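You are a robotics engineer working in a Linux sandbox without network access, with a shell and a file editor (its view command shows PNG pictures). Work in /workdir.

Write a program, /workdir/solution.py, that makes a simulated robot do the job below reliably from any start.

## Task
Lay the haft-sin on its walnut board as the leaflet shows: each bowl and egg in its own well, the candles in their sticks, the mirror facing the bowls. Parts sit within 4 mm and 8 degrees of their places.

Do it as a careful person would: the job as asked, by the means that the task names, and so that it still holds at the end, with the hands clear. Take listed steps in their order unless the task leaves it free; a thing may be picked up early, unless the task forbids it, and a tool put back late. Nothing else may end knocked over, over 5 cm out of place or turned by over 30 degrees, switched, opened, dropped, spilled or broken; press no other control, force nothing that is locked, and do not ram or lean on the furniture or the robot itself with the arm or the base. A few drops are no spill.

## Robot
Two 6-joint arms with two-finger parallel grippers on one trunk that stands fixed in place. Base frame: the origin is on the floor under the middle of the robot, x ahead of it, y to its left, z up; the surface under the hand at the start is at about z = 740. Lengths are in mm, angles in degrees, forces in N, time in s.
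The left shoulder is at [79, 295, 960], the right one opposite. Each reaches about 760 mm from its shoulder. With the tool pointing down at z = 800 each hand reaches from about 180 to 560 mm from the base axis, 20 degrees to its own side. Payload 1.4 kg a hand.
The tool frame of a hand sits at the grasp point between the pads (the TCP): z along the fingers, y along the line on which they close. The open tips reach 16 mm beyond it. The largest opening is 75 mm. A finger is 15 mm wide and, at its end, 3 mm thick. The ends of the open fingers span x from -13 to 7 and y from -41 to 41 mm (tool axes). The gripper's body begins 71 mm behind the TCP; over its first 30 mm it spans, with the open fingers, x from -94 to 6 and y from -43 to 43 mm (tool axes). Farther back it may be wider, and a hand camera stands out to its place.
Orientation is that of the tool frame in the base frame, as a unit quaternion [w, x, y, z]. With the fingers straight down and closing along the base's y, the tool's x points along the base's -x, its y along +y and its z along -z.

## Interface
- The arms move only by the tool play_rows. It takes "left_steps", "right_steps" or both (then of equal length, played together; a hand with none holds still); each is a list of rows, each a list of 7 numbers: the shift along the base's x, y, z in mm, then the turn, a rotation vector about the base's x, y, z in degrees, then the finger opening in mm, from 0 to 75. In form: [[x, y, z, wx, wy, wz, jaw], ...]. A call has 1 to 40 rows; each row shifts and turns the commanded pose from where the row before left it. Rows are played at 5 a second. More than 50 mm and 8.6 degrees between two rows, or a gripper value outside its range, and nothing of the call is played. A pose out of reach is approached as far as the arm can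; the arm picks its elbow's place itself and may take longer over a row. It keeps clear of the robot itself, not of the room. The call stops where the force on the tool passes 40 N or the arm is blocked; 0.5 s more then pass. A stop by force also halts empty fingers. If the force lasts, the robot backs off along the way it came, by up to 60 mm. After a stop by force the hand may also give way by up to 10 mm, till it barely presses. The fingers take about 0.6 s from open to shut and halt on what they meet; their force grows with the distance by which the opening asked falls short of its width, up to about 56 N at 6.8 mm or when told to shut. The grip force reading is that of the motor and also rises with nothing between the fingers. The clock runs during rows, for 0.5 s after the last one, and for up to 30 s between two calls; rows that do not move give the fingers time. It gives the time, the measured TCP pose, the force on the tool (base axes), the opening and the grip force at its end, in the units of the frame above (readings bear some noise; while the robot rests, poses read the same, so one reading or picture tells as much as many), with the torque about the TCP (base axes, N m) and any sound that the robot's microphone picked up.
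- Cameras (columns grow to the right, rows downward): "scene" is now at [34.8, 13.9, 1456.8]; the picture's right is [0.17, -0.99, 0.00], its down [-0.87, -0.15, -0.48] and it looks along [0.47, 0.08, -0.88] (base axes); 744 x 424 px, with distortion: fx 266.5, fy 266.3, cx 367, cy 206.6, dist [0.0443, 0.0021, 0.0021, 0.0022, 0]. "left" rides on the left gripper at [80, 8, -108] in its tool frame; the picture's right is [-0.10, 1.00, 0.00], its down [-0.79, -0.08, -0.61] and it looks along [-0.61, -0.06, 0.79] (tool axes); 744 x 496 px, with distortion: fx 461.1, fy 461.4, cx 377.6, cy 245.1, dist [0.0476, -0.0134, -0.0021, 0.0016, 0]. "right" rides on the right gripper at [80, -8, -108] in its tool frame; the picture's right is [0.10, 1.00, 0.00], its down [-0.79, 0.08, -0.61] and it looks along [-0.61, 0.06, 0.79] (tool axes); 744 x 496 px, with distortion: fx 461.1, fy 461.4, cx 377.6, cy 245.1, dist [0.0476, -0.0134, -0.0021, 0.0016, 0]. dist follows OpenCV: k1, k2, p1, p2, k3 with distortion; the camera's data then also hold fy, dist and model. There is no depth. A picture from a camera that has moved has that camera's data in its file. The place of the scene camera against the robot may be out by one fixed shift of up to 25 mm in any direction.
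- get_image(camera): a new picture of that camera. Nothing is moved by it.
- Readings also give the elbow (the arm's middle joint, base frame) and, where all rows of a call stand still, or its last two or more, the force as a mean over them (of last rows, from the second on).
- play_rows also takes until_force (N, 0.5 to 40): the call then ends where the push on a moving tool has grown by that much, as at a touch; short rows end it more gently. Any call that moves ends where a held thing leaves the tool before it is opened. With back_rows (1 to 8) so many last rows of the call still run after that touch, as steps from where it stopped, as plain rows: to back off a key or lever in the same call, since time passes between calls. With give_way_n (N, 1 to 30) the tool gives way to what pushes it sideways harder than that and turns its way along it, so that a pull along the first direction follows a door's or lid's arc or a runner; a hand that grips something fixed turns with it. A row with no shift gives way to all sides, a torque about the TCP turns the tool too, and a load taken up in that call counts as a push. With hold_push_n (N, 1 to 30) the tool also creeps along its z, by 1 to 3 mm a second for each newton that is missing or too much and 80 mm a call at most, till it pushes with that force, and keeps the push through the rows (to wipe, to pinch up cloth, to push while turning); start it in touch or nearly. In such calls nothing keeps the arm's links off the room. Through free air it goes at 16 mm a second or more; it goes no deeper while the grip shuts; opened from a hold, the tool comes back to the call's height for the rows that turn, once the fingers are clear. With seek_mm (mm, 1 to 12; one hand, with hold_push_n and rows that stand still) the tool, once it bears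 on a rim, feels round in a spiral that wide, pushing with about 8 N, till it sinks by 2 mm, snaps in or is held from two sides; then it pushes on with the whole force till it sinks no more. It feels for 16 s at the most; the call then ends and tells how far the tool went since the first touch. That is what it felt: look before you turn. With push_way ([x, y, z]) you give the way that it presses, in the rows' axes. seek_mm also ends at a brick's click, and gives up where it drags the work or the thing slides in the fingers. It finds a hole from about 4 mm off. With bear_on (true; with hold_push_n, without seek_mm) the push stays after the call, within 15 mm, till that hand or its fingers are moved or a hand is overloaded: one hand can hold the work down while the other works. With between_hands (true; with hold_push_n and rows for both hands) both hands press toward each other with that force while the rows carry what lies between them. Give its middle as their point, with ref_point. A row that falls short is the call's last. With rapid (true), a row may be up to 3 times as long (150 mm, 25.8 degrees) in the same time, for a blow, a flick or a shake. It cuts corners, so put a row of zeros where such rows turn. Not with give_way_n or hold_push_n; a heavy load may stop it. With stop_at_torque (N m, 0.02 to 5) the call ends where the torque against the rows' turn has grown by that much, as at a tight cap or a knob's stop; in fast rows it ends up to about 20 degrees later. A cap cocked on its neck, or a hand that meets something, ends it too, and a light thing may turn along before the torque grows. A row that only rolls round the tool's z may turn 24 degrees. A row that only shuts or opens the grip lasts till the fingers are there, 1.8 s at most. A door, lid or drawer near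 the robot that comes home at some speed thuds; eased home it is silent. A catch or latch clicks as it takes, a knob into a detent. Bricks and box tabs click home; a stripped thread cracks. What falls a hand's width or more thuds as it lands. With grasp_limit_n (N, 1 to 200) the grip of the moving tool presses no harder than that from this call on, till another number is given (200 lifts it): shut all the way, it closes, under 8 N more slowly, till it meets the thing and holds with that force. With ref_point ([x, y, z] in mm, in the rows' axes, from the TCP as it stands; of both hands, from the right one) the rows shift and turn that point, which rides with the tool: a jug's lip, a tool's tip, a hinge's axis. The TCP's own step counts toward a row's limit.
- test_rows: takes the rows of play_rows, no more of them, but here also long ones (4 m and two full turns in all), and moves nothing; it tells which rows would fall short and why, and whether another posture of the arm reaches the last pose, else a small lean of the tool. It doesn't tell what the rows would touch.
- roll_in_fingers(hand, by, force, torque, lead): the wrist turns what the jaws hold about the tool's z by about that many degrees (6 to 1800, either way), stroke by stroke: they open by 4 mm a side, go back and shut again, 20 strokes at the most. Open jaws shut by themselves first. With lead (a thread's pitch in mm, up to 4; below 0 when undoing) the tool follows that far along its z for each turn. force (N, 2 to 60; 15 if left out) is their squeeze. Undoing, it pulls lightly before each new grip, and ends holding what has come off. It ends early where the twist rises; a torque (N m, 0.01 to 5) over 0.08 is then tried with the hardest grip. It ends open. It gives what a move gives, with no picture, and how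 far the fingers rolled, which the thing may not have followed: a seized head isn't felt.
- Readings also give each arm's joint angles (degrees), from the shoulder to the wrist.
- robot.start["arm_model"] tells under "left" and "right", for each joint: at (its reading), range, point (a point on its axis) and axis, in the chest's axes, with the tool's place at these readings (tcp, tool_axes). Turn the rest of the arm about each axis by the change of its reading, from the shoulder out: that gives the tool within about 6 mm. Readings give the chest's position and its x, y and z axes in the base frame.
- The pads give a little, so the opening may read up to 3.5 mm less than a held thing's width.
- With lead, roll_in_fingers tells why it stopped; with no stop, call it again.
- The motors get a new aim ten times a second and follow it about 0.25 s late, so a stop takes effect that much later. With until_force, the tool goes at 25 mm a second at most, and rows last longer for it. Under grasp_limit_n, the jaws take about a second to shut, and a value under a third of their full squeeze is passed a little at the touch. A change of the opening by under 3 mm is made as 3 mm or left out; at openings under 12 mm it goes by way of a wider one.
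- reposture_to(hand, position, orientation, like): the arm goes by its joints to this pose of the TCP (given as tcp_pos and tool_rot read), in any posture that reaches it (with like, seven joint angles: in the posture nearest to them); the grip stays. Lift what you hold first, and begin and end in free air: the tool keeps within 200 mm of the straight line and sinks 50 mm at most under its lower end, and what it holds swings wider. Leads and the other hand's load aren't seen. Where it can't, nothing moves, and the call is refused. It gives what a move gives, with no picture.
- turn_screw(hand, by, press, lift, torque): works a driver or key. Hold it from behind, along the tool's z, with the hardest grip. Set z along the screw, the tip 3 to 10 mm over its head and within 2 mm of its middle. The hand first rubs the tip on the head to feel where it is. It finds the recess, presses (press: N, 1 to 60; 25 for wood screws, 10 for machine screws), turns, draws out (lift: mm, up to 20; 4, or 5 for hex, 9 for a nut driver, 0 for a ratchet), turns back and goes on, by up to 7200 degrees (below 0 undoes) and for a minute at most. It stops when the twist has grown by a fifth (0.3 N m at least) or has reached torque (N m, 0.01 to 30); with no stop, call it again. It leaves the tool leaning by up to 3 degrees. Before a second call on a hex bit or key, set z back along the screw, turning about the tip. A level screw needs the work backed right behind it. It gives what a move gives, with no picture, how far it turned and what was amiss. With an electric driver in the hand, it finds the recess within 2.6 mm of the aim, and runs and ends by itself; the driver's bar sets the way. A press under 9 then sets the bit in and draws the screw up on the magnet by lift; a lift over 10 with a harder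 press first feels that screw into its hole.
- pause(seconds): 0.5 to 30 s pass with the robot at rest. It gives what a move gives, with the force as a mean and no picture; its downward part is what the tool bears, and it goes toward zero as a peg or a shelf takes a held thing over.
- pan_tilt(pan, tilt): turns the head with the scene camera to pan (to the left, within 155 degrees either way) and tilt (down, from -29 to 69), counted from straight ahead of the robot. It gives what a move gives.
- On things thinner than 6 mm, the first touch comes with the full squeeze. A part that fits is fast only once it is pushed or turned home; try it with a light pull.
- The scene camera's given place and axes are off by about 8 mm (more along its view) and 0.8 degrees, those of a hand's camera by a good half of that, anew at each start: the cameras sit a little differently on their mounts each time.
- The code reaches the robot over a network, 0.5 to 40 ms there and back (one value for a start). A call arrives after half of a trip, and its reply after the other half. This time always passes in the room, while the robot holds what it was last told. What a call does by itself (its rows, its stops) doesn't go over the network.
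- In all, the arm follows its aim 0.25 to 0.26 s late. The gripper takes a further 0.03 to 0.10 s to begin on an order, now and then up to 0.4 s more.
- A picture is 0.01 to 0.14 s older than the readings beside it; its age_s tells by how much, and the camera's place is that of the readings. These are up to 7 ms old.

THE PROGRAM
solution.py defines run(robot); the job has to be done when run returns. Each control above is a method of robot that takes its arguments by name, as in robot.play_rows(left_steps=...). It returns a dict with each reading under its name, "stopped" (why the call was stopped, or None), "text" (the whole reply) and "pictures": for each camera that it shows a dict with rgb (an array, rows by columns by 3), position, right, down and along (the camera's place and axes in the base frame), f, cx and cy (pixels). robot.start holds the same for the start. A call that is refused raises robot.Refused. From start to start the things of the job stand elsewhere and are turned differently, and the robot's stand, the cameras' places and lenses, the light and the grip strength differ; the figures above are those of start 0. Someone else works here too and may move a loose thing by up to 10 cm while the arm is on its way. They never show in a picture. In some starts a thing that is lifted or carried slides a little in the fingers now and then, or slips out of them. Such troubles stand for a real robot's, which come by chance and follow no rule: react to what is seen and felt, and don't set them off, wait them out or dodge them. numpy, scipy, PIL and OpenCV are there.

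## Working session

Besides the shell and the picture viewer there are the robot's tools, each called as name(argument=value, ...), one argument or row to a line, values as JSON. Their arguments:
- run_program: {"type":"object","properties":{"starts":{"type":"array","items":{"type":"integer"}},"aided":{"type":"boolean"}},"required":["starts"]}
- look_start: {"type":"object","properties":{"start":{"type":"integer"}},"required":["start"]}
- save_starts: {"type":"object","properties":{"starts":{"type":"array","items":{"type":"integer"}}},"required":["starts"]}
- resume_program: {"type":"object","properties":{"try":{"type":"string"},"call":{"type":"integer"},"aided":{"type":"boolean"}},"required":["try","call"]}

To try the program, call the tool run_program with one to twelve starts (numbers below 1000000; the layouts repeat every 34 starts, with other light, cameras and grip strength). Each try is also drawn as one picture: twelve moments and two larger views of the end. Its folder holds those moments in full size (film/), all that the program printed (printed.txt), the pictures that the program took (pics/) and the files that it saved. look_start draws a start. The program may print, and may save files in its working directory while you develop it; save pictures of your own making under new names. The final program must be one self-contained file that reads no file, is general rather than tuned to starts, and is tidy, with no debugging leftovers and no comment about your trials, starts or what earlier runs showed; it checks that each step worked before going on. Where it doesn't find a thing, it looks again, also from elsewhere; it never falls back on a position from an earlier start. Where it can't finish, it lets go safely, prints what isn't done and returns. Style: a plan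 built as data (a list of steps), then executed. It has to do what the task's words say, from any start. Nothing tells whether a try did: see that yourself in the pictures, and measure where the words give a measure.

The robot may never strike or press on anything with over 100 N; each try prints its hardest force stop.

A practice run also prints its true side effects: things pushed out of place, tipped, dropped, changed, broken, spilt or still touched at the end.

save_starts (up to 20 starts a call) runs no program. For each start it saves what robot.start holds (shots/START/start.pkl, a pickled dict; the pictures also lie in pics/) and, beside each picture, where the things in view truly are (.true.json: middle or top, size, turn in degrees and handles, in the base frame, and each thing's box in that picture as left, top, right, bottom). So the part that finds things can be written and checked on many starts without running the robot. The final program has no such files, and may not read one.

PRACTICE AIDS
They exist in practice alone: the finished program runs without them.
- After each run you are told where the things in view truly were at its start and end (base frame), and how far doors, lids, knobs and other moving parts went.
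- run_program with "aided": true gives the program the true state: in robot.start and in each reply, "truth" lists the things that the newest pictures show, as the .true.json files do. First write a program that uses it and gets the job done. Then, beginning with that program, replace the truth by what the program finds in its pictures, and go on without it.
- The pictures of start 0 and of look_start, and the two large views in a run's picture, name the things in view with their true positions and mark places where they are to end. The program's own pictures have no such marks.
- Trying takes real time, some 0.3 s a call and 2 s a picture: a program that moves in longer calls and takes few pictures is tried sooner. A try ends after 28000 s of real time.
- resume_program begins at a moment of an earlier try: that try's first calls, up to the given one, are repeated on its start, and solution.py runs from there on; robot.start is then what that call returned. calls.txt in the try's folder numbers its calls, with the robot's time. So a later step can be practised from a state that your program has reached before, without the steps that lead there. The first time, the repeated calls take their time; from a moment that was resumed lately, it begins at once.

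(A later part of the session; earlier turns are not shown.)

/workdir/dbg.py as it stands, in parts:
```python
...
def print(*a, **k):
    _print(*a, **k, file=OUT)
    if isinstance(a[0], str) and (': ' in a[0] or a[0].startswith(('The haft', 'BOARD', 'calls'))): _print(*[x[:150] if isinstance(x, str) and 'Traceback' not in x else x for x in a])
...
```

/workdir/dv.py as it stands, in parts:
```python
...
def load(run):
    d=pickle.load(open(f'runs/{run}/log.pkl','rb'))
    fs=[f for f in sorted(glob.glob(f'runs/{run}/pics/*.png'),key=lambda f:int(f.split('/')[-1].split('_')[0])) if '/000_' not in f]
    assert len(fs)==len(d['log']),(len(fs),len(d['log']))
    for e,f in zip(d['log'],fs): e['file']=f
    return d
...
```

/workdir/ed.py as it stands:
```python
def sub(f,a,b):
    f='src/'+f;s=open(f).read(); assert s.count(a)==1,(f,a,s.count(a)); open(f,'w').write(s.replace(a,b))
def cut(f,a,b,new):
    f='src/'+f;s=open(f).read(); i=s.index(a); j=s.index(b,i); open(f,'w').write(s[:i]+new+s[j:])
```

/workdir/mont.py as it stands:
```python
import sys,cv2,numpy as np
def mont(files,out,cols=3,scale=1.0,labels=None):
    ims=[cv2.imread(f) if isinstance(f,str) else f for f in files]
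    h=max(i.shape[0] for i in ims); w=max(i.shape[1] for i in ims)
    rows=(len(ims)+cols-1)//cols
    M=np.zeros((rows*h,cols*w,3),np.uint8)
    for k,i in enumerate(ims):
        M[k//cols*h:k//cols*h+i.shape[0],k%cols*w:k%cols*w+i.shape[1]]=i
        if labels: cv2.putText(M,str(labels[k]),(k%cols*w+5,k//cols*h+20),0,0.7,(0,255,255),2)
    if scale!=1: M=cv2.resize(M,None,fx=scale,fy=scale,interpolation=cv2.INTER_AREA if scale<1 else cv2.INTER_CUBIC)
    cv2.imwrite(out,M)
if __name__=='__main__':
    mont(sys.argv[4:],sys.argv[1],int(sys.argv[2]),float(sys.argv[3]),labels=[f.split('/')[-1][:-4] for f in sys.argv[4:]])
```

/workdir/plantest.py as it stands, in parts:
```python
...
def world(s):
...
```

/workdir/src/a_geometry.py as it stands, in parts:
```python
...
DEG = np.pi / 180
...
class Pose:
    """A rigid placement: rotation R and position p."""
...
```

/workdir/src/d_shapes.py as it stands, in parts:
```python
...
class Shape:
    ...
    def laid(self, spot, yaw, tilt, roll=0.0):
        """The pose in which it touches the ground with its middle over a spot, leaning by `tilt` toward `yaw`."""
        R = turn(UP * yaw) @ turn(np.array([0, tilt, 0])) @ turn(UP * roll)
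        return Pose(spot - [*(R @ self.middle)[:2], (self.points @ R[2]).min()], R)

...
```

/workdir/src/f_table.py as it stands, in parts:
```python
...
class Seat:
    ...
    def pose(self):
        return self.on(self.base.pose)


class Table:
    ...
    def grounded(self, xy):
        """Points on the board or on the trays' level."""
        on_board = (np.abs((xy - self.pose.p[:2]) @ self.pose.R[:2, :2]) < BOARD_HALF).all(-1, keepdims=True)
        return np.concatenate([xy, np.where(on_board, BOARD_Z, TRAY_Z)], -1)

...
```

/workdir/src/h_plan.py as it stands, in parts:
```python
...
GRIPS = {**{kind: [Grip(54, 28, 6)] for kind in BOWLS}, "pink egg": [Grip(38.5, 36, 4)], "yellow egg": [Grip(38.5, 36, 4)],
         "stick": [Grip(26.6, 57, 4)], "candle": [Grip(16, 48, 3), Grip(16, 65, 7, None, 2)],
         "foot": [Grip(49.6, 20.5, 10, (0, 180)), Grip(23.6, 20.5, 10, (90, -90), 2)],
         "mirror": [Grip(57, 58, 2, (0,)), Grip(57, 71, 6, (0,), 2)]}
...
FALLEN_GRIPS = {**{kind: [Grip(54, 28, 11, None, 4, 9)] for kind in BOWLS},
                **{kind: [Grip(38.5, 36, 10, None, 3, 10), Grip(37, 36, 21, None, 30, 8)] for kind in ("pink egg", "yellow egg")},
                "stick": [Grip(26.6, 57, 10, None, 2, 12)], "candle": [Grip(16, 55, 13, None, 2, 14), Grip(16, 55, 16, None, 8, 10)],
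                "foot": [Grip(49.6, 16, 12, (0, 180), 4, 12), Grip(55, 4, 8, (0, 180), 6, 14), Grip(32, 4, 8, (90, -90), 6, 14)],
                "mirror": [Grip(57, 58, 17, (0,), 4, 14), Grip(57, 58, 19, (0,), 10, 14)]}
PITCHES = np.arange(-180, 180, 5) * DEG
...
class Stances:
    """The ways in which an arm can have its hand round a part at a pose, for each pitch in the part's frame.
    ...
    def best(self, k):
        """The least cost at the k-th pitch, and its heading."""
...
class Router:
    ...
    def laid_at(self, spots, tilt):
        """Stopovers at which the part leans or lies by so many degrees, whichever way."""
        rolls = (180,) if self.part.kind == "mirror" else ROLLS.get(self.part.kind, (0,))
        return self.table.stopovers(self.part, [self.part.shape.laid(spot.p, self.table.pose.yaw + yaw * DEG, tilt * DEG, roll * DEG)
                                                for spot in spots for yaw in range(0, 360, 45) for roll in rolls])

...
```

```bash
cd /workdir && export OMP_NUM_THREADS=1 && cat plantest.py | head -40 && cat > t.py <<'E'
from falltest import *
tb,A=world(0)
p=[q for q in tb.parts if q.kind=='mirror'][0]
tb.parts=[p];tb.holders=[h for h in tb.holders if 'mirror' in h.kind]
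print(tb.pose.p,p.pose.p)
for roll in (0,180):
  for yaw in (0,180):
    P=p.shape.laid(tb.grounded(tb.pose([-30,-60,0])[:2]),yaw*DEG,90*DEG,roll*DEG)
    print('roll',roll,'yaw',yaw,'glass normal',P.R@[-1,0,0],'axis',P.R[:,2])
    for g in GRIPS['mirror']+FALLEN_GRIPS['mirror']:
        S=Stances(tb,A[1],p,P,g,False)
        print(g,[(round(PITCHES[k]/DEG),round(S.bounds[k]),round(min(S.best(k)[0],999))) for k in range(72) if np.isfinite(S.bounds[k])])
for P in (p.pose,tb.pose@Pose((82,0,.3))):
  for a in A:
    for g in FALLEN_GRIPS['mirror']:
        S=Stances(tb,a,p,P,g,True)
        print(a.name,g,[(round(PITCHES[k]/DEG),round(S.bounds[k]),round(min(S.best(k)[0],999))) for k in range(72) if np.isfinite(S.bounds[k])])
E
python3 t.py
```

```text
from dv import *
import time
def world(s):
    class Rb: start=pickle.load(open(f'shots/{s}/start.pkl','rb'))
    T=[]
    for c in('scene','left','right'):
        j=json.load(open(f'shots/{s}/pics/000_{c}.true.json'));j=j if isinstance(j,list) else j['things']
        for t in j:
            if not any(u['name']==t['name'] and u['centre']==t['centre'] for u in T): T.append(t)
    B=[t for t in T if 'board' in t['name']][0];tb=Table(Pose.upright(np.array(B['centre'])+[0,0,11],(B['yaw']+90)*DEG))
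    for t in T:
        if t['name'] in KIND: tb.add(Part(KIND[t['name']],tpose(t)))
    return tb,[Arm(Rb,h) for h in('left','right')]
def txt(tb,p,l):
    t=f"{p.kind[:3]}:{l.arm.name[0]}{l.pitch/DEG:.0f}"+"'"*(l.grip.cost>0)+('' if l.seat.depth else f'@{l.seat.offset.p[0]:.0f},{l.seat.offset.p[1]:.0f}')
    for w,pose,h in(('P',p.pose,l.pick_heading),('S',l.seat.pose,l.place_heading)):
        tool=grasp_pose(pose,l.grip,l.pitch,h);e=l.arm.solve(tool.p,tool.R)[2]/DEG
        tools=comings(tool)+goings(tool);op=spare_opening(l.grip)
        g,u=min([(min(hand_distance(x,op,u.pose(u.shape.skin)) for x in tools),u.kind) for u in tb.things(p)])
        if g<7: t+=f"[{w}{g:.0f}{u[:4]}]"
        if e<52: t+=f"[{w}e{e:.0f}]"
    return t
def carry(tb,p,l):
    a=l.arm;tool=grasp_pose(p.pose,l.grip,l.pitch,l.pick_heading);a.load=p;a.hold=tool.inv()@p.pose;a.width=l.grip.width
    st=tool.raised(14+(16 if tb.holder_of(p) else 0));a.q=a.solve(st.p,st.R);goal=grasp_pose(l.seat.pose,l.grip,l.pitch,l.place_heading).raised(l.seat.depth+15)
    try: path,gaps=plan_path(tb,a,goal,a.width)
    finally: a.load=None
    P=np.array([(a.pose(q)@a.hold)(p.shape.points)[:,2].min() for q in path]);X=np.array([a.pose(q).p for q in path])
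    fall=P-tb.grounded(X[:,:2])[:,2];ds=np.r_[0,norm(np.diff(X,axis=0),axis=1)];return fall,ds,X,gaps
if __name__=='__main__':
  F=[];im=[]
  for s in range(int(sys.argv[1]),34,int(sys.argv[2])):
    tb,A=world(s);t0=time.time();o=[];fl=[];pic=np.full((400,1000,3),255,np.uint8);px=lambda x:np.int32(np.c_[500-(x[:,1]-tb.pose.p[1]),200-(x[:,0]-tb.pose.p[0])])
    for u in tb.things(): cv2.polylines(pic,[px(u.pose(ring(u.shape.radius,0)))],True,(0,0,0))
    cv2.polylines(pic,[px(tb.pose([[-115,-170,0],[115,-170,0],[115,170,0],[-115,170,0]]))],True,(0,0,0))
    for st in PLAN:
        base=tb if st.base is None else tb.part_in(st.base);seat=Seat(st.name,base,Pose(st.offset),st.depth);n=0
        while not tb.part_in(st.name) and n<6:
            try: p,l=plan_move(tb,A,st.kind,seat);fall,ds,X,gaps=carry(tb,p,l)
            except Trouble as e: o.append(str(e).upper() if 'found' not in str(e) else '');break
[420.  90. 762.] [ 495. -221.  744.]
roll 0 yaw 0 glass normal [-0.  0.  1.] axis [1. 0. 0.]
Grip(width=57, height=58, depth=2, headings=(0,), cost=0, spare=20) [(90, 3, 999), (95, 2, 999), (100, 2, 999), (105, 2, 999), (110, 2, 999), (115, 2, 999), (120, 3, 999), (125, 3, 999), (130, 4, 999), (135, 6, 999), (140, 9, 999), (145, 13, 999), (150, 17, 999)]
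Grip(width=57, height=71, depth=6, headings=(0,), cost=2, spare=20) [(90, 6, 999), (95, 2, 999), (100, 2, 999), (105, 2, 999), (110, 2, 999), (115, 2, 999), (120, 3, 999), (125, 3, 999), (130, 3, 999), (135, 5, 999), (140, 7, 999), (145, 11, 999), (150, 15, 999), (155, 19, 999)]
Grip(width=57, height=58, depth=17, headings=(0,), cost=4, spare=14) [(90, 3, 3), (95, 2, 2), (100, 2, 2), (105, 2, 4), (110, 2, 6), (115, 2, 9), (120, 3, 13), (125, 3, 999), (130, 4, 999), (135, 7, 999), (140, 11, 999), (145, 16, 999)]
Grip(width=57, height=58, depth=19, headings=(0,), cost=10, spare=14) [(90, 4, 4), (95, 2, 2), (100, 2, 2), (105, 2, 2), (110, 2, 2), (115, 2, 3), (120, 3, 5), (125, 3, 8), (130, 4, 999), (135, 7, 999), (140, 11, 999), (145, 16, 999)]
roll 0 yaw 180 glass normal [ 0. -0.  1.] axis [-1.  0.  0.]
Grip(width=57, height=58, depth=2, headings=(0,), cost=0, spare=20) []
Grip(width=57, height=71, depth=6, headings=(0,), cost=2, spare=20) []
Grip(width=57, height=58, depth=17, headings=(0,), cost=4, spare=14) []
Grip(width=57, height=58, depth=19, headings=(0,), cost=10, spare=14) []
roll 180 yaw 0 glass normal [ 0. -0. -1.] axis [1. 0. 0.]
Grip(width=57, height=58, depth=2, headings=(0,), cost=0, spare=20) []
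Grip(width=57, height=71, depth=6, headings=(0,), cost=2, spare=20) []
Grip(width=57, height=58, depth=17, headings=(0,), cost=4, spare=14) []
Grip(width=57, height=58, depth=19, headings=(0,), cost=10, spare=14) []
roll 180 yaw 180 glass normal [-0.  0. -1.] axis [-1.  0.  0.]
Grip(width=57, height=58, depth=2, headings=(0,), cost=0, spare=20) [(-95, 18, 999), (-90, 2, 999), (-85, 2, 999), (-80, 1, 999), (-75, 1, 999), (-70, 1, 999), (-65, 2, 999), (-60, 2, 999), (-55, 2, 999), (-50, 3, 999), (-45, 5, 999), (-40, 8, 999), (-35, 12, 999), (-30, 17, 999)]
Grip(width=57, height=71, depth=6, headings=(0,), cost=2, spare=20) [(-95, 6, 999), (-90, 2, 999), (-85, 2, 999), (-80, 1, 999), (-75, 1, 999), (-70, 1, 999), (-65, 2, 999), (-60, 2, 999), (-55, 2, 999), (-50, 4, 999), (-45, 7, 999), (-40, 12, 999), (-35, 17, 999)]
Grip(width=57, height=58, depth=17, headings=(0,), cost=4, spare=14) [(-90, 2, 2), (-85, 2, 2), (-80, 1, 2), (-75, 1, 3), (-70, 1, 5), (-65, 2, 8), (-60, 2, 12), (-55, 2, 999), (-50, 4, 999), (-45, 7, 999), (-40, 11, 999), (-35, 16, 999)]
Grip(width=57, height=58, depth=19, headings=(0,), cost=10, spare=14) [(-90, 2, 2), (-85, 2, 2), (-80, 1, 1), (-75, 1, 1), (-70, 1, 1), (-65, 2, 2), (-60, 2, 4), (-55, 2, 7), (-50, 4, 999), (-45, 7, 999), (-40, 11, 999), (-35, 16, 999)]
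left Grip(width=57, height=58, depth=17, headings=(0,), cost=4, spare=14) [(70, 68, 999)]
left Grip(width=57, height=58, depth=19, headings=(0,), cost=10, spare=14) [(70, 65, 999)]
right Grip(width=57, height=58, depth=17, headings=(0,), cost=4, spare=14) [(0, 2, 2), (5, 0, 0), (10, 0, 0), (15, 0, 0), (20, 0, 0), (25, 0, 0), (30, 1, 1), (35, 1, 1), (40, 2, 2), (45, 2, 2), (50, 3, 3), (55, 4, 4), (60, 5, 5), (65, 6, 7), (70, 7, 999)]
right Grip(width=57, height=58, depth=19, headings=(0,), cost=10, spare=14) [(0, 3, 3), (5, 0, 0), (10, 0, 0), (15, 0, 0), (20, 0, 0), (25, 0, 0), (30, 1, 1), (35, 1, 1), (40, 2, 2), (45, 2, 2), (50, 3, 3), (55, 4, 4), (60, 5, 5), (65, 6, 6), (70, 7, 999)]
left Grip(width=57, height=58, depth=17, headings=(0,), cost=4, spare=14) [(10, 3, 3), (15, 1, 1), (20, 1, 1), (25, 1, 1), (30, 1, 1), (35, 1, 1), (40, 2, 2), (45, 3, 3), (50, 3, 3), (55, 4, 4), (60, 5, 5), (65, 6, 6), (70, 7, 999)]
left Grip(width=57, height=58, depth=19, headings=(0,), cost=10, spare=14) [(10, 3, 3), (15, 1, 1), (20, 1, 1), (25, 1, 1), (30, 1, 1), (35, 1, 1), (40, 2, 2), (45, 3, 3), (50, 3, 3), (55, 4, 4), (60, 5, 5), (65, 6, 6), (70, 7, 999)]
right Grip(width=57, height=58, depth=17, headings=(0,), cost=4, spare=14) [(35, 23, 23), (40, 5, 5), (45, 3, 3), (50, 4, 4), (55, 5, 5), (60, 6, 6), (65, 8, 8), (70, 10, 999)]
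right Grip(width=57, height=58, depth=19, headings=(0,), cost=10, spare=14) [(35, 22, 22), (40, 5, 5), (45, 3, 3), (50, 4, 4), (55, 5, 5), (60, 6, 6), (65, 8, 8), (70, 11, 999)]
```

```bash
cd /workdir && export OMP_NUM_THREADS=1 && cat > t.py <<'E'
from ed import *
sub('h_plan.py','rolls = (180,) if self.part.kind == "mirror" else','rolls = (0,) if self.part.kind == "mirror" else')
E
python3 t.py && timeout 560 python3 falltest.py 0 5 mirror
```

```text
0 mirror FAIL [ 44. -66.   4.] 90 0 21 the mirror can't be reached 1s
0 mirror FAIL [37.  8.  4.] 90 180 89 the mirror can't be reached 0s
5 mirror FAIL [ 42. -67.   4.] 90 180 19 the mirror can't be reached 0s
5 mirror FAIL [ 41. -53.   4.] 90 0 161 the mirror can't be reached 0s
10 mirror FAIL [ 68. -56.   4.] 90 0 -9 the mirror can't be reached 1s
10 mirror OK [ 163. -215.  -14.] 90 0 51 mir:r125/58,19>stop90(41) mir:l65/58,17>mirr0(32) 1s
15 mirror FAIL [  32. -135.    4.] 90 0 -70 the mirror can't be reached 1s
15 mirror FAIL [ 32. -28.   4.] 90 180 131 the mirror can't be reached 0s
20 mirror FAIL [  7. -15.   4.] 90 180 168 the mirror can't be reached 0s
20 mirror OK [   8. -136.    4.] 90 0 65 yel:r15/36,4>stop0(0) mir:r130/58,19>stop90(32) mir:l65/58,17>mirr0(59) 3s
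25 mirror OK [ 114. -238.  -14.] 90 0 -76 mir:r70/58,19>stop90(130) mir:r65/58,17>mirr0(31) 1s
25 mirror OK [ 29. -89.   4.] 90 0 -138 mir:l80/58,19>stop90(57) mir:l65/58,17>mirr0(27) 1s
30 mirror FAIL [  25. -123.    4.] 90 180 78 the mirror can't be reached 0s
30 mirror FAIL [ 131. -264.  -14.] 90 180 -81 the mirror can't be reached 0s
{'mirror': '4/14'}
```

```bash
cd /workdir && export OMP_NUM_THREADS=1 && cat > t.py <<'E'
from dv import *
ims=[];lab=[]
for s in range(34):
    best=None
    for c in('scene','left','right'):
        j=json.load(open(f'shots/{s}/pics/000_{c}.true.json'));j=j if isinstance(j,list) else j['things']
        for t in j:
            if t['name']=='arched mirror':
                b=[k for k in t if 'box' in k][0];b=t[b];a=(b[2]-b[0])*(b[3]-b[1])
                if best is None or a>best[0]: best=(a,c,b,t['yaw'])
    if best is None: print(s,'none');continue
    a,c,b,y=best;im=cv2.imread(f'shots/{s}/pics/000_{c}.png');cx,cy=(b[0]+b[2])/2,(b[1]+b[3])/2;h=max(b[2]-b[0],b[3]-b[1])*.6;k=70/h
    ims.append(cv2.warpAffine(im,np.array([[k,0,70-cx*k],[0,k,70-cy*k]]),(140,140),flags=cv2.INTER_CUBIC));lab.append(f'{s} {y:.0f}')
mont(ims,'v/m.png',9,1,lab)
E
python3 t.py
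```

```text
Traceback (most recent call last):
  File "/workdir/t.py", line 9, in <module>
    b=[k for k in t if 'box' in k][0];b=t[b];a=(b[2]-b[0])*(b[3]-b[1])
      ~~~~~~~~~~~~~~~~~~~~~~~~~~~~^^^
IndexError: list index out of range
```

View /workdir/v/m.png

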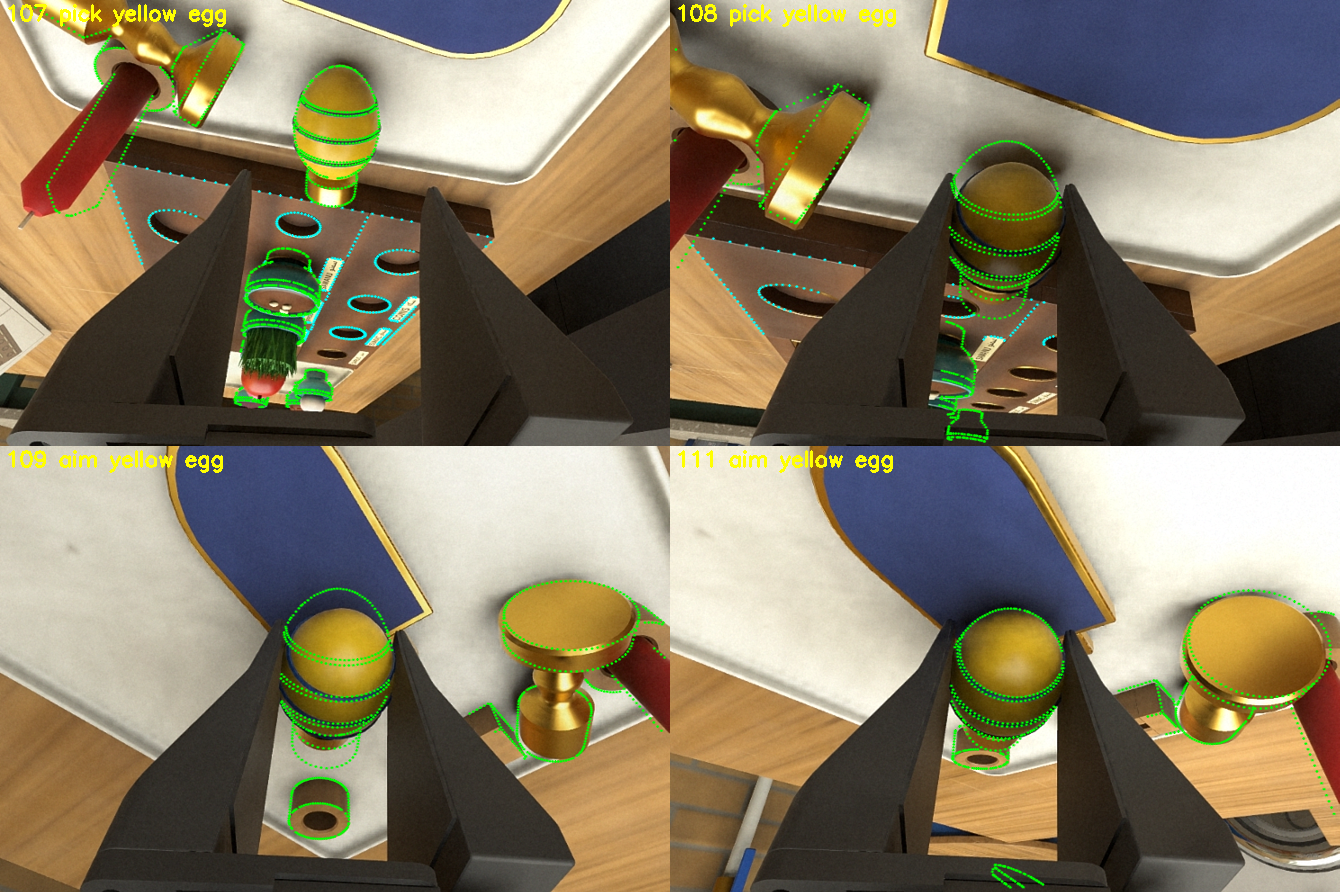

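```bash
cd /workdir && export OMP_NUM_THREADS=1 && python3 -c "
import json;j=json.load(open('shots/0/pics/000_scene.true.json'));j=j if isinstance(j,list) else j['things'];print(j[0])" && sed -i "s/if 'box' in k/if 'pic' in k or 'px' in k or 'box' in k/" t.py && python3 t.py
```

```text
{'name': 'walnut haft-sin board', 'centre': [420.0, 90.0, 751.0], 'size': [340.0, 230.0, 22.0], 'yaw': -90.0, 'tilt': 0, 'foot_top_z': [740.0, 762.0], 'box': [293, 158, 419, 244]}Traceback (most recent call last):
  File "/workdir/t.py", line 9, in <module>
    b=[k for k in t if 'pic' in k or 'px' in k or 'box' in k][0];b=t[b];a=(b[2]-b[0])*(b[3]-b[1])
      ~~~~~~~~~~~~~~~~~~~~~~~~~~~~~~~~~~~~~~~~~~~~~~~~~~~~~~~^^^
IndexError: list index out of range
```

```bash
cd /workdir && export OMP_NUM_THREADS=1 && sed -i "s/if t\['name'\]=='arched mirror':/if t['name']=='arched mirror' and 'box' in t:/" t.py && python3 t.py
```

```text
(no output)
```

View /workdir/v/m.png

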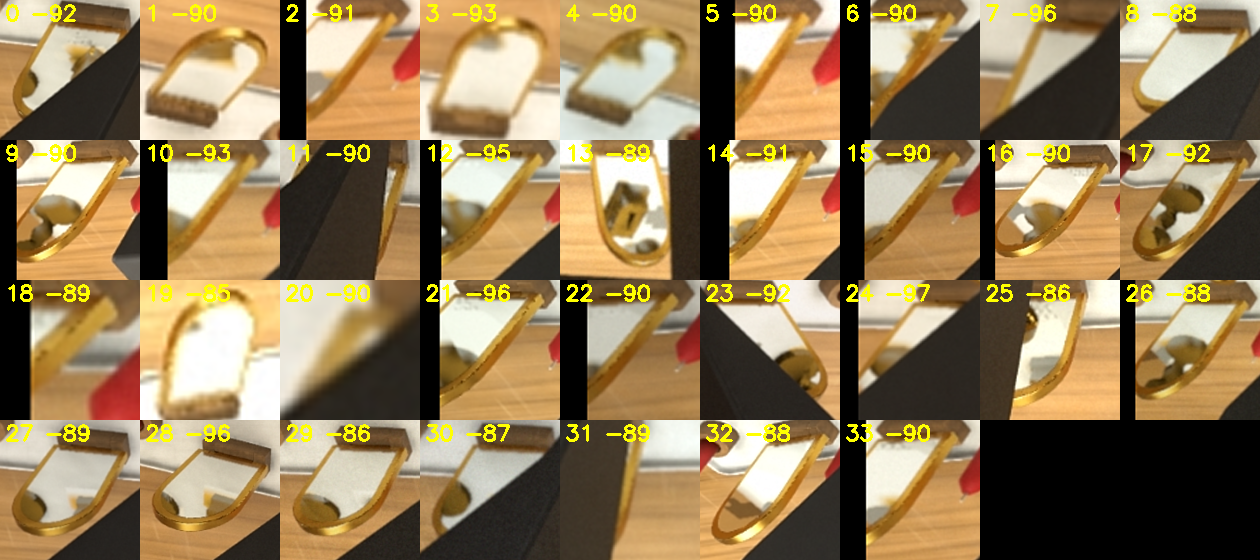

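```bash
cd /workdir && grep -h "^fallen\|^FOUND" runs/021_start1*/log.txt | awk '{$1=$1};1' | cut -c1-120 | awk '/FOUND/ || $(NF-2)>0.5' | head -70; cat ft.py
```

```text
fallen stick [ -8.7 -346.8 1.5] [ 120.9 40. -114.5] 0.22 0.82 1.0 95.72
FOUND stick [ -39.4 -361. -1.9] 95.71715715422707 0.7574603174603174
fallen stick [ -9. -346.6 2.5] [ 119.2 21.8 -105.1] 0.32 0.79 1.0 96.23
FOUND stick [ -39.6 -361. -1.2] 96.23172585361827 0.7299159663865546
fallen apple [ 4.3 82. 0.6] [ 10.9 44.8 -27.3] 0.25 0.9 0.94 45.65
FOUND apple [26.4 70.2 25. ] 45.65354827651278 0.7896218534898579
fallen apple [ 2.4 82.7 4.2] [ 9.3 44.8 -31.3] 0.36 0.87 0.78 45.18
FOUND apple [24.3 70.9 28.9] 45.175821409610414 0.6249850070405353
fallen garlic [-27.3 293.5 -16.4] [-0.8 0.8 65.7] 0.29 0.79 0.99 1.04
FOUND garlic [-27.2 294. 12.1] 1.0401418845863153 0.7248476842484192
fallen garlic [-25.9 294.4 -18.3] [-0.3 0.4 38.8] 0.4 0.81 0.99 0.45
FOUND garlic [-25.8 294.6 10.5] 0.0 0.7866839676373406
fallen mirror [246.9 30.9 -22. ] [ 68.8 23.5 -150.7] 0.19 0.86 1.0 51.13
FOUND mirror [ 83.5 -40.6 57. ] 0.0 0.8994252873563219
FOUND mirror [ 83. -41. 57.] 0.0 0.8908355795148248
fallen stick [ 44.7 -241. -2.5] [ 23.8 92.1 -18.8] 0.27 0.87 1.0 94.55
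FOUND stick [ 74.9 -256.3 -5.2] 94.5544692543475 0.813015873015873
fallen stick [ 43.2 -240.9 0.2] [ 13.4 95. -29. ] 0.33 0.78 1.0 94.53
FOUND stick [ 73.3 -256.4 -2.5] 94.52757861416347 0.7172727272727273
fallen foot [ -15.6 -257.8 -15.9] [ 3.1 1.1 -174. ] 0.27 0.88 1.0 2.18
FOUND foot [ -16. -258. -4.2] 2.1833154658582363 0.8215165876777251
fallen foot [ -14.5 -258.1 -18.4] [-0.6 -1.4 5.2] 0.48 0.88 1.0 1.56
FOUND foot [ -15. -257.9 -6.2] 0.0 0.8653846153846154
fallen mirror [ 132.7 -528.5 49.6] [160.4 -5.2 78.8] 0.11 0.59 1.0 127.67
fallen mirror [ 343.8 -509. 53.6] [ 73.5 89.2 -39.9] 0.1 0.73 1.0 111.77
fallen samanu [-70.2 92.1 -2.1] [ -0. 0.2 -94.3] 0.15 0.85 0.97 0.22
fallen samanu [-72.4 92.7 -4.6] [ 6.6 2.9 69.1] 0.1 0.67 0.96 6.79
FOUND samanu [-70.4 92.3 18.5] 0.0 0.8009965071390729
fallen samanu [-71.3 93. 0.4] [ 0.2 0.7 -25.4] 0.26 0.9 0.97 0.7
fallen samanu [-71.3 93. 0.3] [ 0.8 0.1 103.1] 0.12 0.9 0.98 0.71
FOUND samanu [-70.8 92.7 18.5] 0.0 0.8933484905400432
fallen pink egg [ 2. 143.5 3.9] [-16.2 6.5 147.5] 0.31 0.88 1.0 12.99
FOUND pink egg [ -3.6 147.8 34.6] 12.991795393917412 0.824393063583815
fallen pink egg [ 3.3 149.7 2.2] [ 15.3 -2.2 -151.6] 0.37 0.76 1.0 11.3
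FOUND pink egg [ -4.9 148.8 31.5] 0.0 0.7946058091286307
fallen yellow egg [ -14.6 -197.4 13.9] [ 76. 87.5 -56.4] 0.24 0.96 1.0 108.42
FOUND yellow egg [ -11.2 -227.1 4. ] 108.42409008064669 0.8956451612903227
fallen yellow egg [ -13.6 -197.3 12.5] [ 80.6 81.8 -51.9] 0.32 0.96 1.0 108.53
FOUND yellow egg [ -10.2 -227. 2.5] 108.53063759788809 0.899758551307847
fallen yellow egg [ 18.7 -385.1 -7.3] [-108.7 15. 127.7] 0.21 0.95 1.0 80.85
FOUND yellow egg [ -11.3 -376.8 -2.2] 80.85081884618577 0.8935714285714287
fallen yellow egg [ 15.9 -383.9 -2.7] [-107.1 11.9 125.8] 0.26 0.93 1.0 80.38
FOUND yellow egg [ -14. -375.4 2.6] 80.37692080564074 0.865512104283054
fallen yellow egg [ 19.1 -384.9 -6.7] [-108.8 14.2 126.9] 0.22 0.96 1.0 81.09
FOUND yellow egg [ -11. -376.6 -1.9] 81.09477053444513 0.8956451612903227
fallen yellow egg [ 17.8 -384.5 -4.7] [-108.8 15.6 127.9] 0.26 0.92 1.0 80.83
FOUND yellow egg [ -12.2 -376.2 0.3] 80.8302657778665 0.8561793372319688
fallen yellow egg [ 17.3 -384.5 -4.7] [-110. 21. 131.6] 0.21 0.95 1.0 80.64
FOUND yellow egg [ -12.6 -376.2 0.5] 80.64060398284784 0.890191570881226
fallen yellow egg [ 17.3 -384.5 -4.2] [-109.6 19.4 130.2] 0.26 0.92 1.0 80.79
FOUND yellow egg [ -12.6 -376. 0.8] 80.79047616476957 0.8568241965973535
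fallen yellow egg [ 18.8 -384.8 -6.8] [-110.5 20.9 131.2] 0.21 0.95 1.0 81.0
FOUND yellow egg [ -11.2 -376.5 -1.9] 81.00223333586143 0.8905703422053233
fallen yellow egg [ 17.5 -384.4 -4.6] [-109.7 19.4 130.4] 0.26 0.92 1.0 80.73
FOUND yellow egg [ -12.5 -376.1 0.5] 80.73414251063235 0.8574664107485606
fallen yellow egg [ 16.1 -384.2 -2.9] [-108.7 17.1 129.7] 0.21 0.95 1.0 80.24
FOUND yellow egg [ -13.9 -376. 2.4] 80.23752221709117 0.8871698113207547
fallen yellow egg [ 17.9 -384.6 -5. ] [-110.4 21.5 131.4] 0.26 0.92 1.0 80.92
FOUND yellow egg [ -12.1 -376.2 -0. ] 80.9248282910053 0.8647104247104247
fallen yellow egg [ 18. -384.7 -5.4] [-110. 20.3 131.1] 0.21 0.94 1.0 80.71
FOUND yellow egg [ -12. -376.3 -0.3] 80.71131655773571 0.8760000000000001
fallen yellow egg [ 17.8 -384.6 -4.8] [-108.5 15.3 127.7] 0.26 0.92 1.0 80.79
FOUND yellow egg [ -12.1 -376.1 0.2] 80.7898472686746 0.861455938697318
fallen yellow egg [ 17.5 -384.6 -4.4] [-109.8 19.3 130.7] 0.22 0.94 1.0 80.64
FOUND yellow egg [ -12.5 -376.3 0.8] 80.63512763655235 0.8827480916030535
fallen yellow egg [ 18.2 -384.6 -5. ] [-109.2 16. 128.3] 0.26 0.93 1.0 80.98
FOUND yellow egg [ -11.8 -376.3 -0. ] 80.97682525023193 0.8674809160305343
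fallen yellow egg [ 18.5 -384.7 -6.1] [-108.7 14.4 127.2] 0.21 0.96 1.0 80.95
FOUND yellow egg [ -11.5 -376.4 -1.1] 80.94695326251248 0.8981749049429657
fallen yellow egg [ 18. -384.8 -5.5] [-109.6 18.5 129.7] 0.26 0.94 1.0 80.89
import dv
from dv import *
import time
dv.note=lambda w,n,d=None,*m:print('   ',w,n,d[:3],*[round(float(x),2) for x in m]) if w=='fallen' or m[1]*m[2]>.3 else 0
def test(run,idx,kind,ims):
    L=load(run)['log'];e=L[idx[-1]];tb=Table(Pose(*e['board']));T=[t for t in things(e) if 'holder' not in t.kind];V=[view(L[i]) for i in idx]
    tr=[u for i in idx for u in L[i]['truth'] if KIND.get(u['name'])==kind];B=[u for u in e['truth'] if 'board' in u['name']][0]
    to=tb.pose@Pose.upright(np.array(B['centre'])+[0,0,11],(B['yaw']+90)*DEG).inv()
    me=min([t for t in T if t.kind==kind] or [None],key=lambda t:t and norm(t.pose.p-tr[-1]['centre']));known=[t for t in T if t is not me]
    c=me.pose.p if me else np.array(tr[-1]['centre']);t0=time.time()
    F=detect(tb,V,[kind],c,(160,160),known,True)
    print(run,idx,kind,'true',to(tr[-1]['centre'])-tb.pose.p,tr[-1]['tilt'],'found',[(f.middle-tb.pose.p,round(f.pose.tilt/DEG),round(f.merit,2)) for f in F],f'{time.time()-t0:.0f}s')
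    for f in F: ims+=[crop(v,f.shape,f.pose,known,400,pad=12) for v in V[:3]]
if __name__=='__main__':
    ims=[]
    test('018_start104',[87,88],'apple',ims)
    test('018_start104',[87,88,89],'apple',ims)
    test('018_start102',[99,101,102],'pink egg',ims)
    L=load('018_start104')['log'];print([(i,e['tag']) for i,e in enumerate(L) if 160<i<180 or 222<i<236])
    mont(ims,'v/m.png',4)
```

```bash
cd /workdir && cat runs/021_start110/printed.txt | cut -c1-150 | uniq -c | head -70; grep -n "^==" runs/021_start110/log.txt | cut -c1-170 | sed -n 14,36p
```

```text
      1 DROP:  stick [  36.3 -212.3   70.8] -15
      1 left stick: dropped on purpose; trying again
      1 right stick: the stick can't be reached
      1 DROP:  foot [ -14.1 -257.2    5.9] -15
      1 foot: dropped on purpose; trying again
      1 right candle: the right stick isn't in place
      1 DROP:  mirror [  31.4 -307.1   17.5] -15
      1 mirror: dropped on purpose; trying again
      1 mirror: the mirror can't be reached
      1 DROP:  samanu [-66.5  95.7  23.8] 0
      1 samanu: dropped on purpose; trying again
      1 DROP:  pink egg [ -3.6 145.7  19.9] 15
      1 pink egg: dropped on purpose; trying again
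      1 DROP:  yellow egg [ -23.3 -184.6   30.3] -15
      1 yellow egg: dropped on purpose; trying again
     10 yellow egg: there is no free way; trying again
      1 yellow egg: too many tries have failed
      1 DROP:  senjed [-47.7 182.2  47.2] 0
      1 senjed: dropped on purpose; trying again
      1 DROP:  sumac [-28.1 236.4  11.9] 30
      1 sumac: dropped on purpose; trying again
      1 right stick: the stick can't be reached
      1 right candle: the right stick isn't in place
      1 mirror: the mirror can't be reached
     12 yellow egg: there is no free way; trying again
      1 yellow egg: too many tries have failed
      1 right stick: the stick can't be reached
      1 right candle: the right stick isn't in place
      1 mirror: the mirror can't be reached
     12 yellow egg: there is no free way; trying again
      1 yellow egg: too many tries have failed
      1 Not done: right stick, right candle, mirror, yellow egg
      1 calls 882 pics 247 time 1618.2 cpu 371
411:== yellow egg yellow egg right -90 Grip(width=38.5, height=36, depth=4, headings=None, cost=0, spare=20) stopover 90 7
439:== yellow egg yellow egg right -45 Grip(width=38.5, height=36, depth=4, headings=None, cost=0, spare=20) stopover 12 13
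449:== yellow egg yellow egg right -45 Grip(width=38.5, height=36, depth=4, headings=None, cost=0, spare=20) stopover 12 13
459:== yellow egg yellow egg right -45 Grip(width=38.5, height=36, depth=4, headings=None, cost=0, spare=20) stopover 12 13
469:== yellow egg yellow egg right -45 Grip(width=38.5, height=36, depth=4, headings=None, cost=0, spare=20) stopover 12 13
479:== yellow egg yellow egg right -45 Grip(width=38.5, height=36, depth=4, headings=None, cost=0, spare=20) stopover 12 15
489:== yellow egg yellow egg right -45 Grip(width=38.5, height=36, depth=4, headings=None, cost=0, spare=20) stopover 12 13
499:== yellow egg yellow egg right -45 Grip(width=38.5, height=36, depth=4, headings=None, cost=0, spare=20) stopover 12 13
509:== yellow egg yellow egg right -45 Grip(width=38.5, height=36, depth=4, headings=None, cost=0, spare=20) stopover 12 13
519:== yellow egg yellow egg right -45 Grip(width=38.5, height=36, depth=4, headings=None, cost=0, spare=20) stopover 12 13
529:== yellow egg yellow egg right -45 Grip(width=38.5, height=36, depth=4, headings=None, cost=0, spare=20) stopover 12 14
540:== senjed senjed left 25 Grip(width=54, height=28, depth=6, headings=None, cost=0, spare=20) senjed 0 3
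557:== senjed senjed left -5 Grip(width=54, height=28, depth=6, headings=None, cost=0, spare=20) senjed 0 13
687:== coins coins left 15 Grip(width=54, height=28, depth=6, headings=None, cost=0, spare=20) coins 0 0
714:== sumac sumac left 15 Grip(width=54, height=28, depth=6, headings=None, cost=0, spare=20) sumac 0 0
732:== sumac sumac left 15 Grip(width=54, height=28, depth=6, headings=None, cost=0, spare=20) sumac 0 0
757:== garlic garlic left 5 Grip(width=54, height=28, depth=6, headings=None, cost=0, spare=20) garlic 0 1
808:== yellow egg yellow egg right -35 Grip(width=38.5, height=36, depth=10, headings=None, cost=3, spare=10) yellow egg 0 81
818:== yellow egg yellow egg right -35 Grip(width=38.5, height=36, depth=10, headings=None, cost=3, spare=10) yellow egg 0 82
828:== yellow egg yellow egg right -35 Grip(width=38.5, height=36, depth=10, headings=None, cost=3, spare=10) yellow egg 0 83
838:== yellow egg yellow egg right -35 Grip(width=38.5, height=36, depth=10, headings=None, cost=3, spare=10) yellow egg 0 85
848:== yellow egg yellow egg right -35 Grip(width=38.5, height=36, depth=10, headings=None, cost=3, spare=10) yellow egg 0 84
858:== yellow egg yellow egg right -35 Grip(width=38.5, height=36, depth=10, headings=None, cost=3, spare=10) yellow egg 0 83
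```

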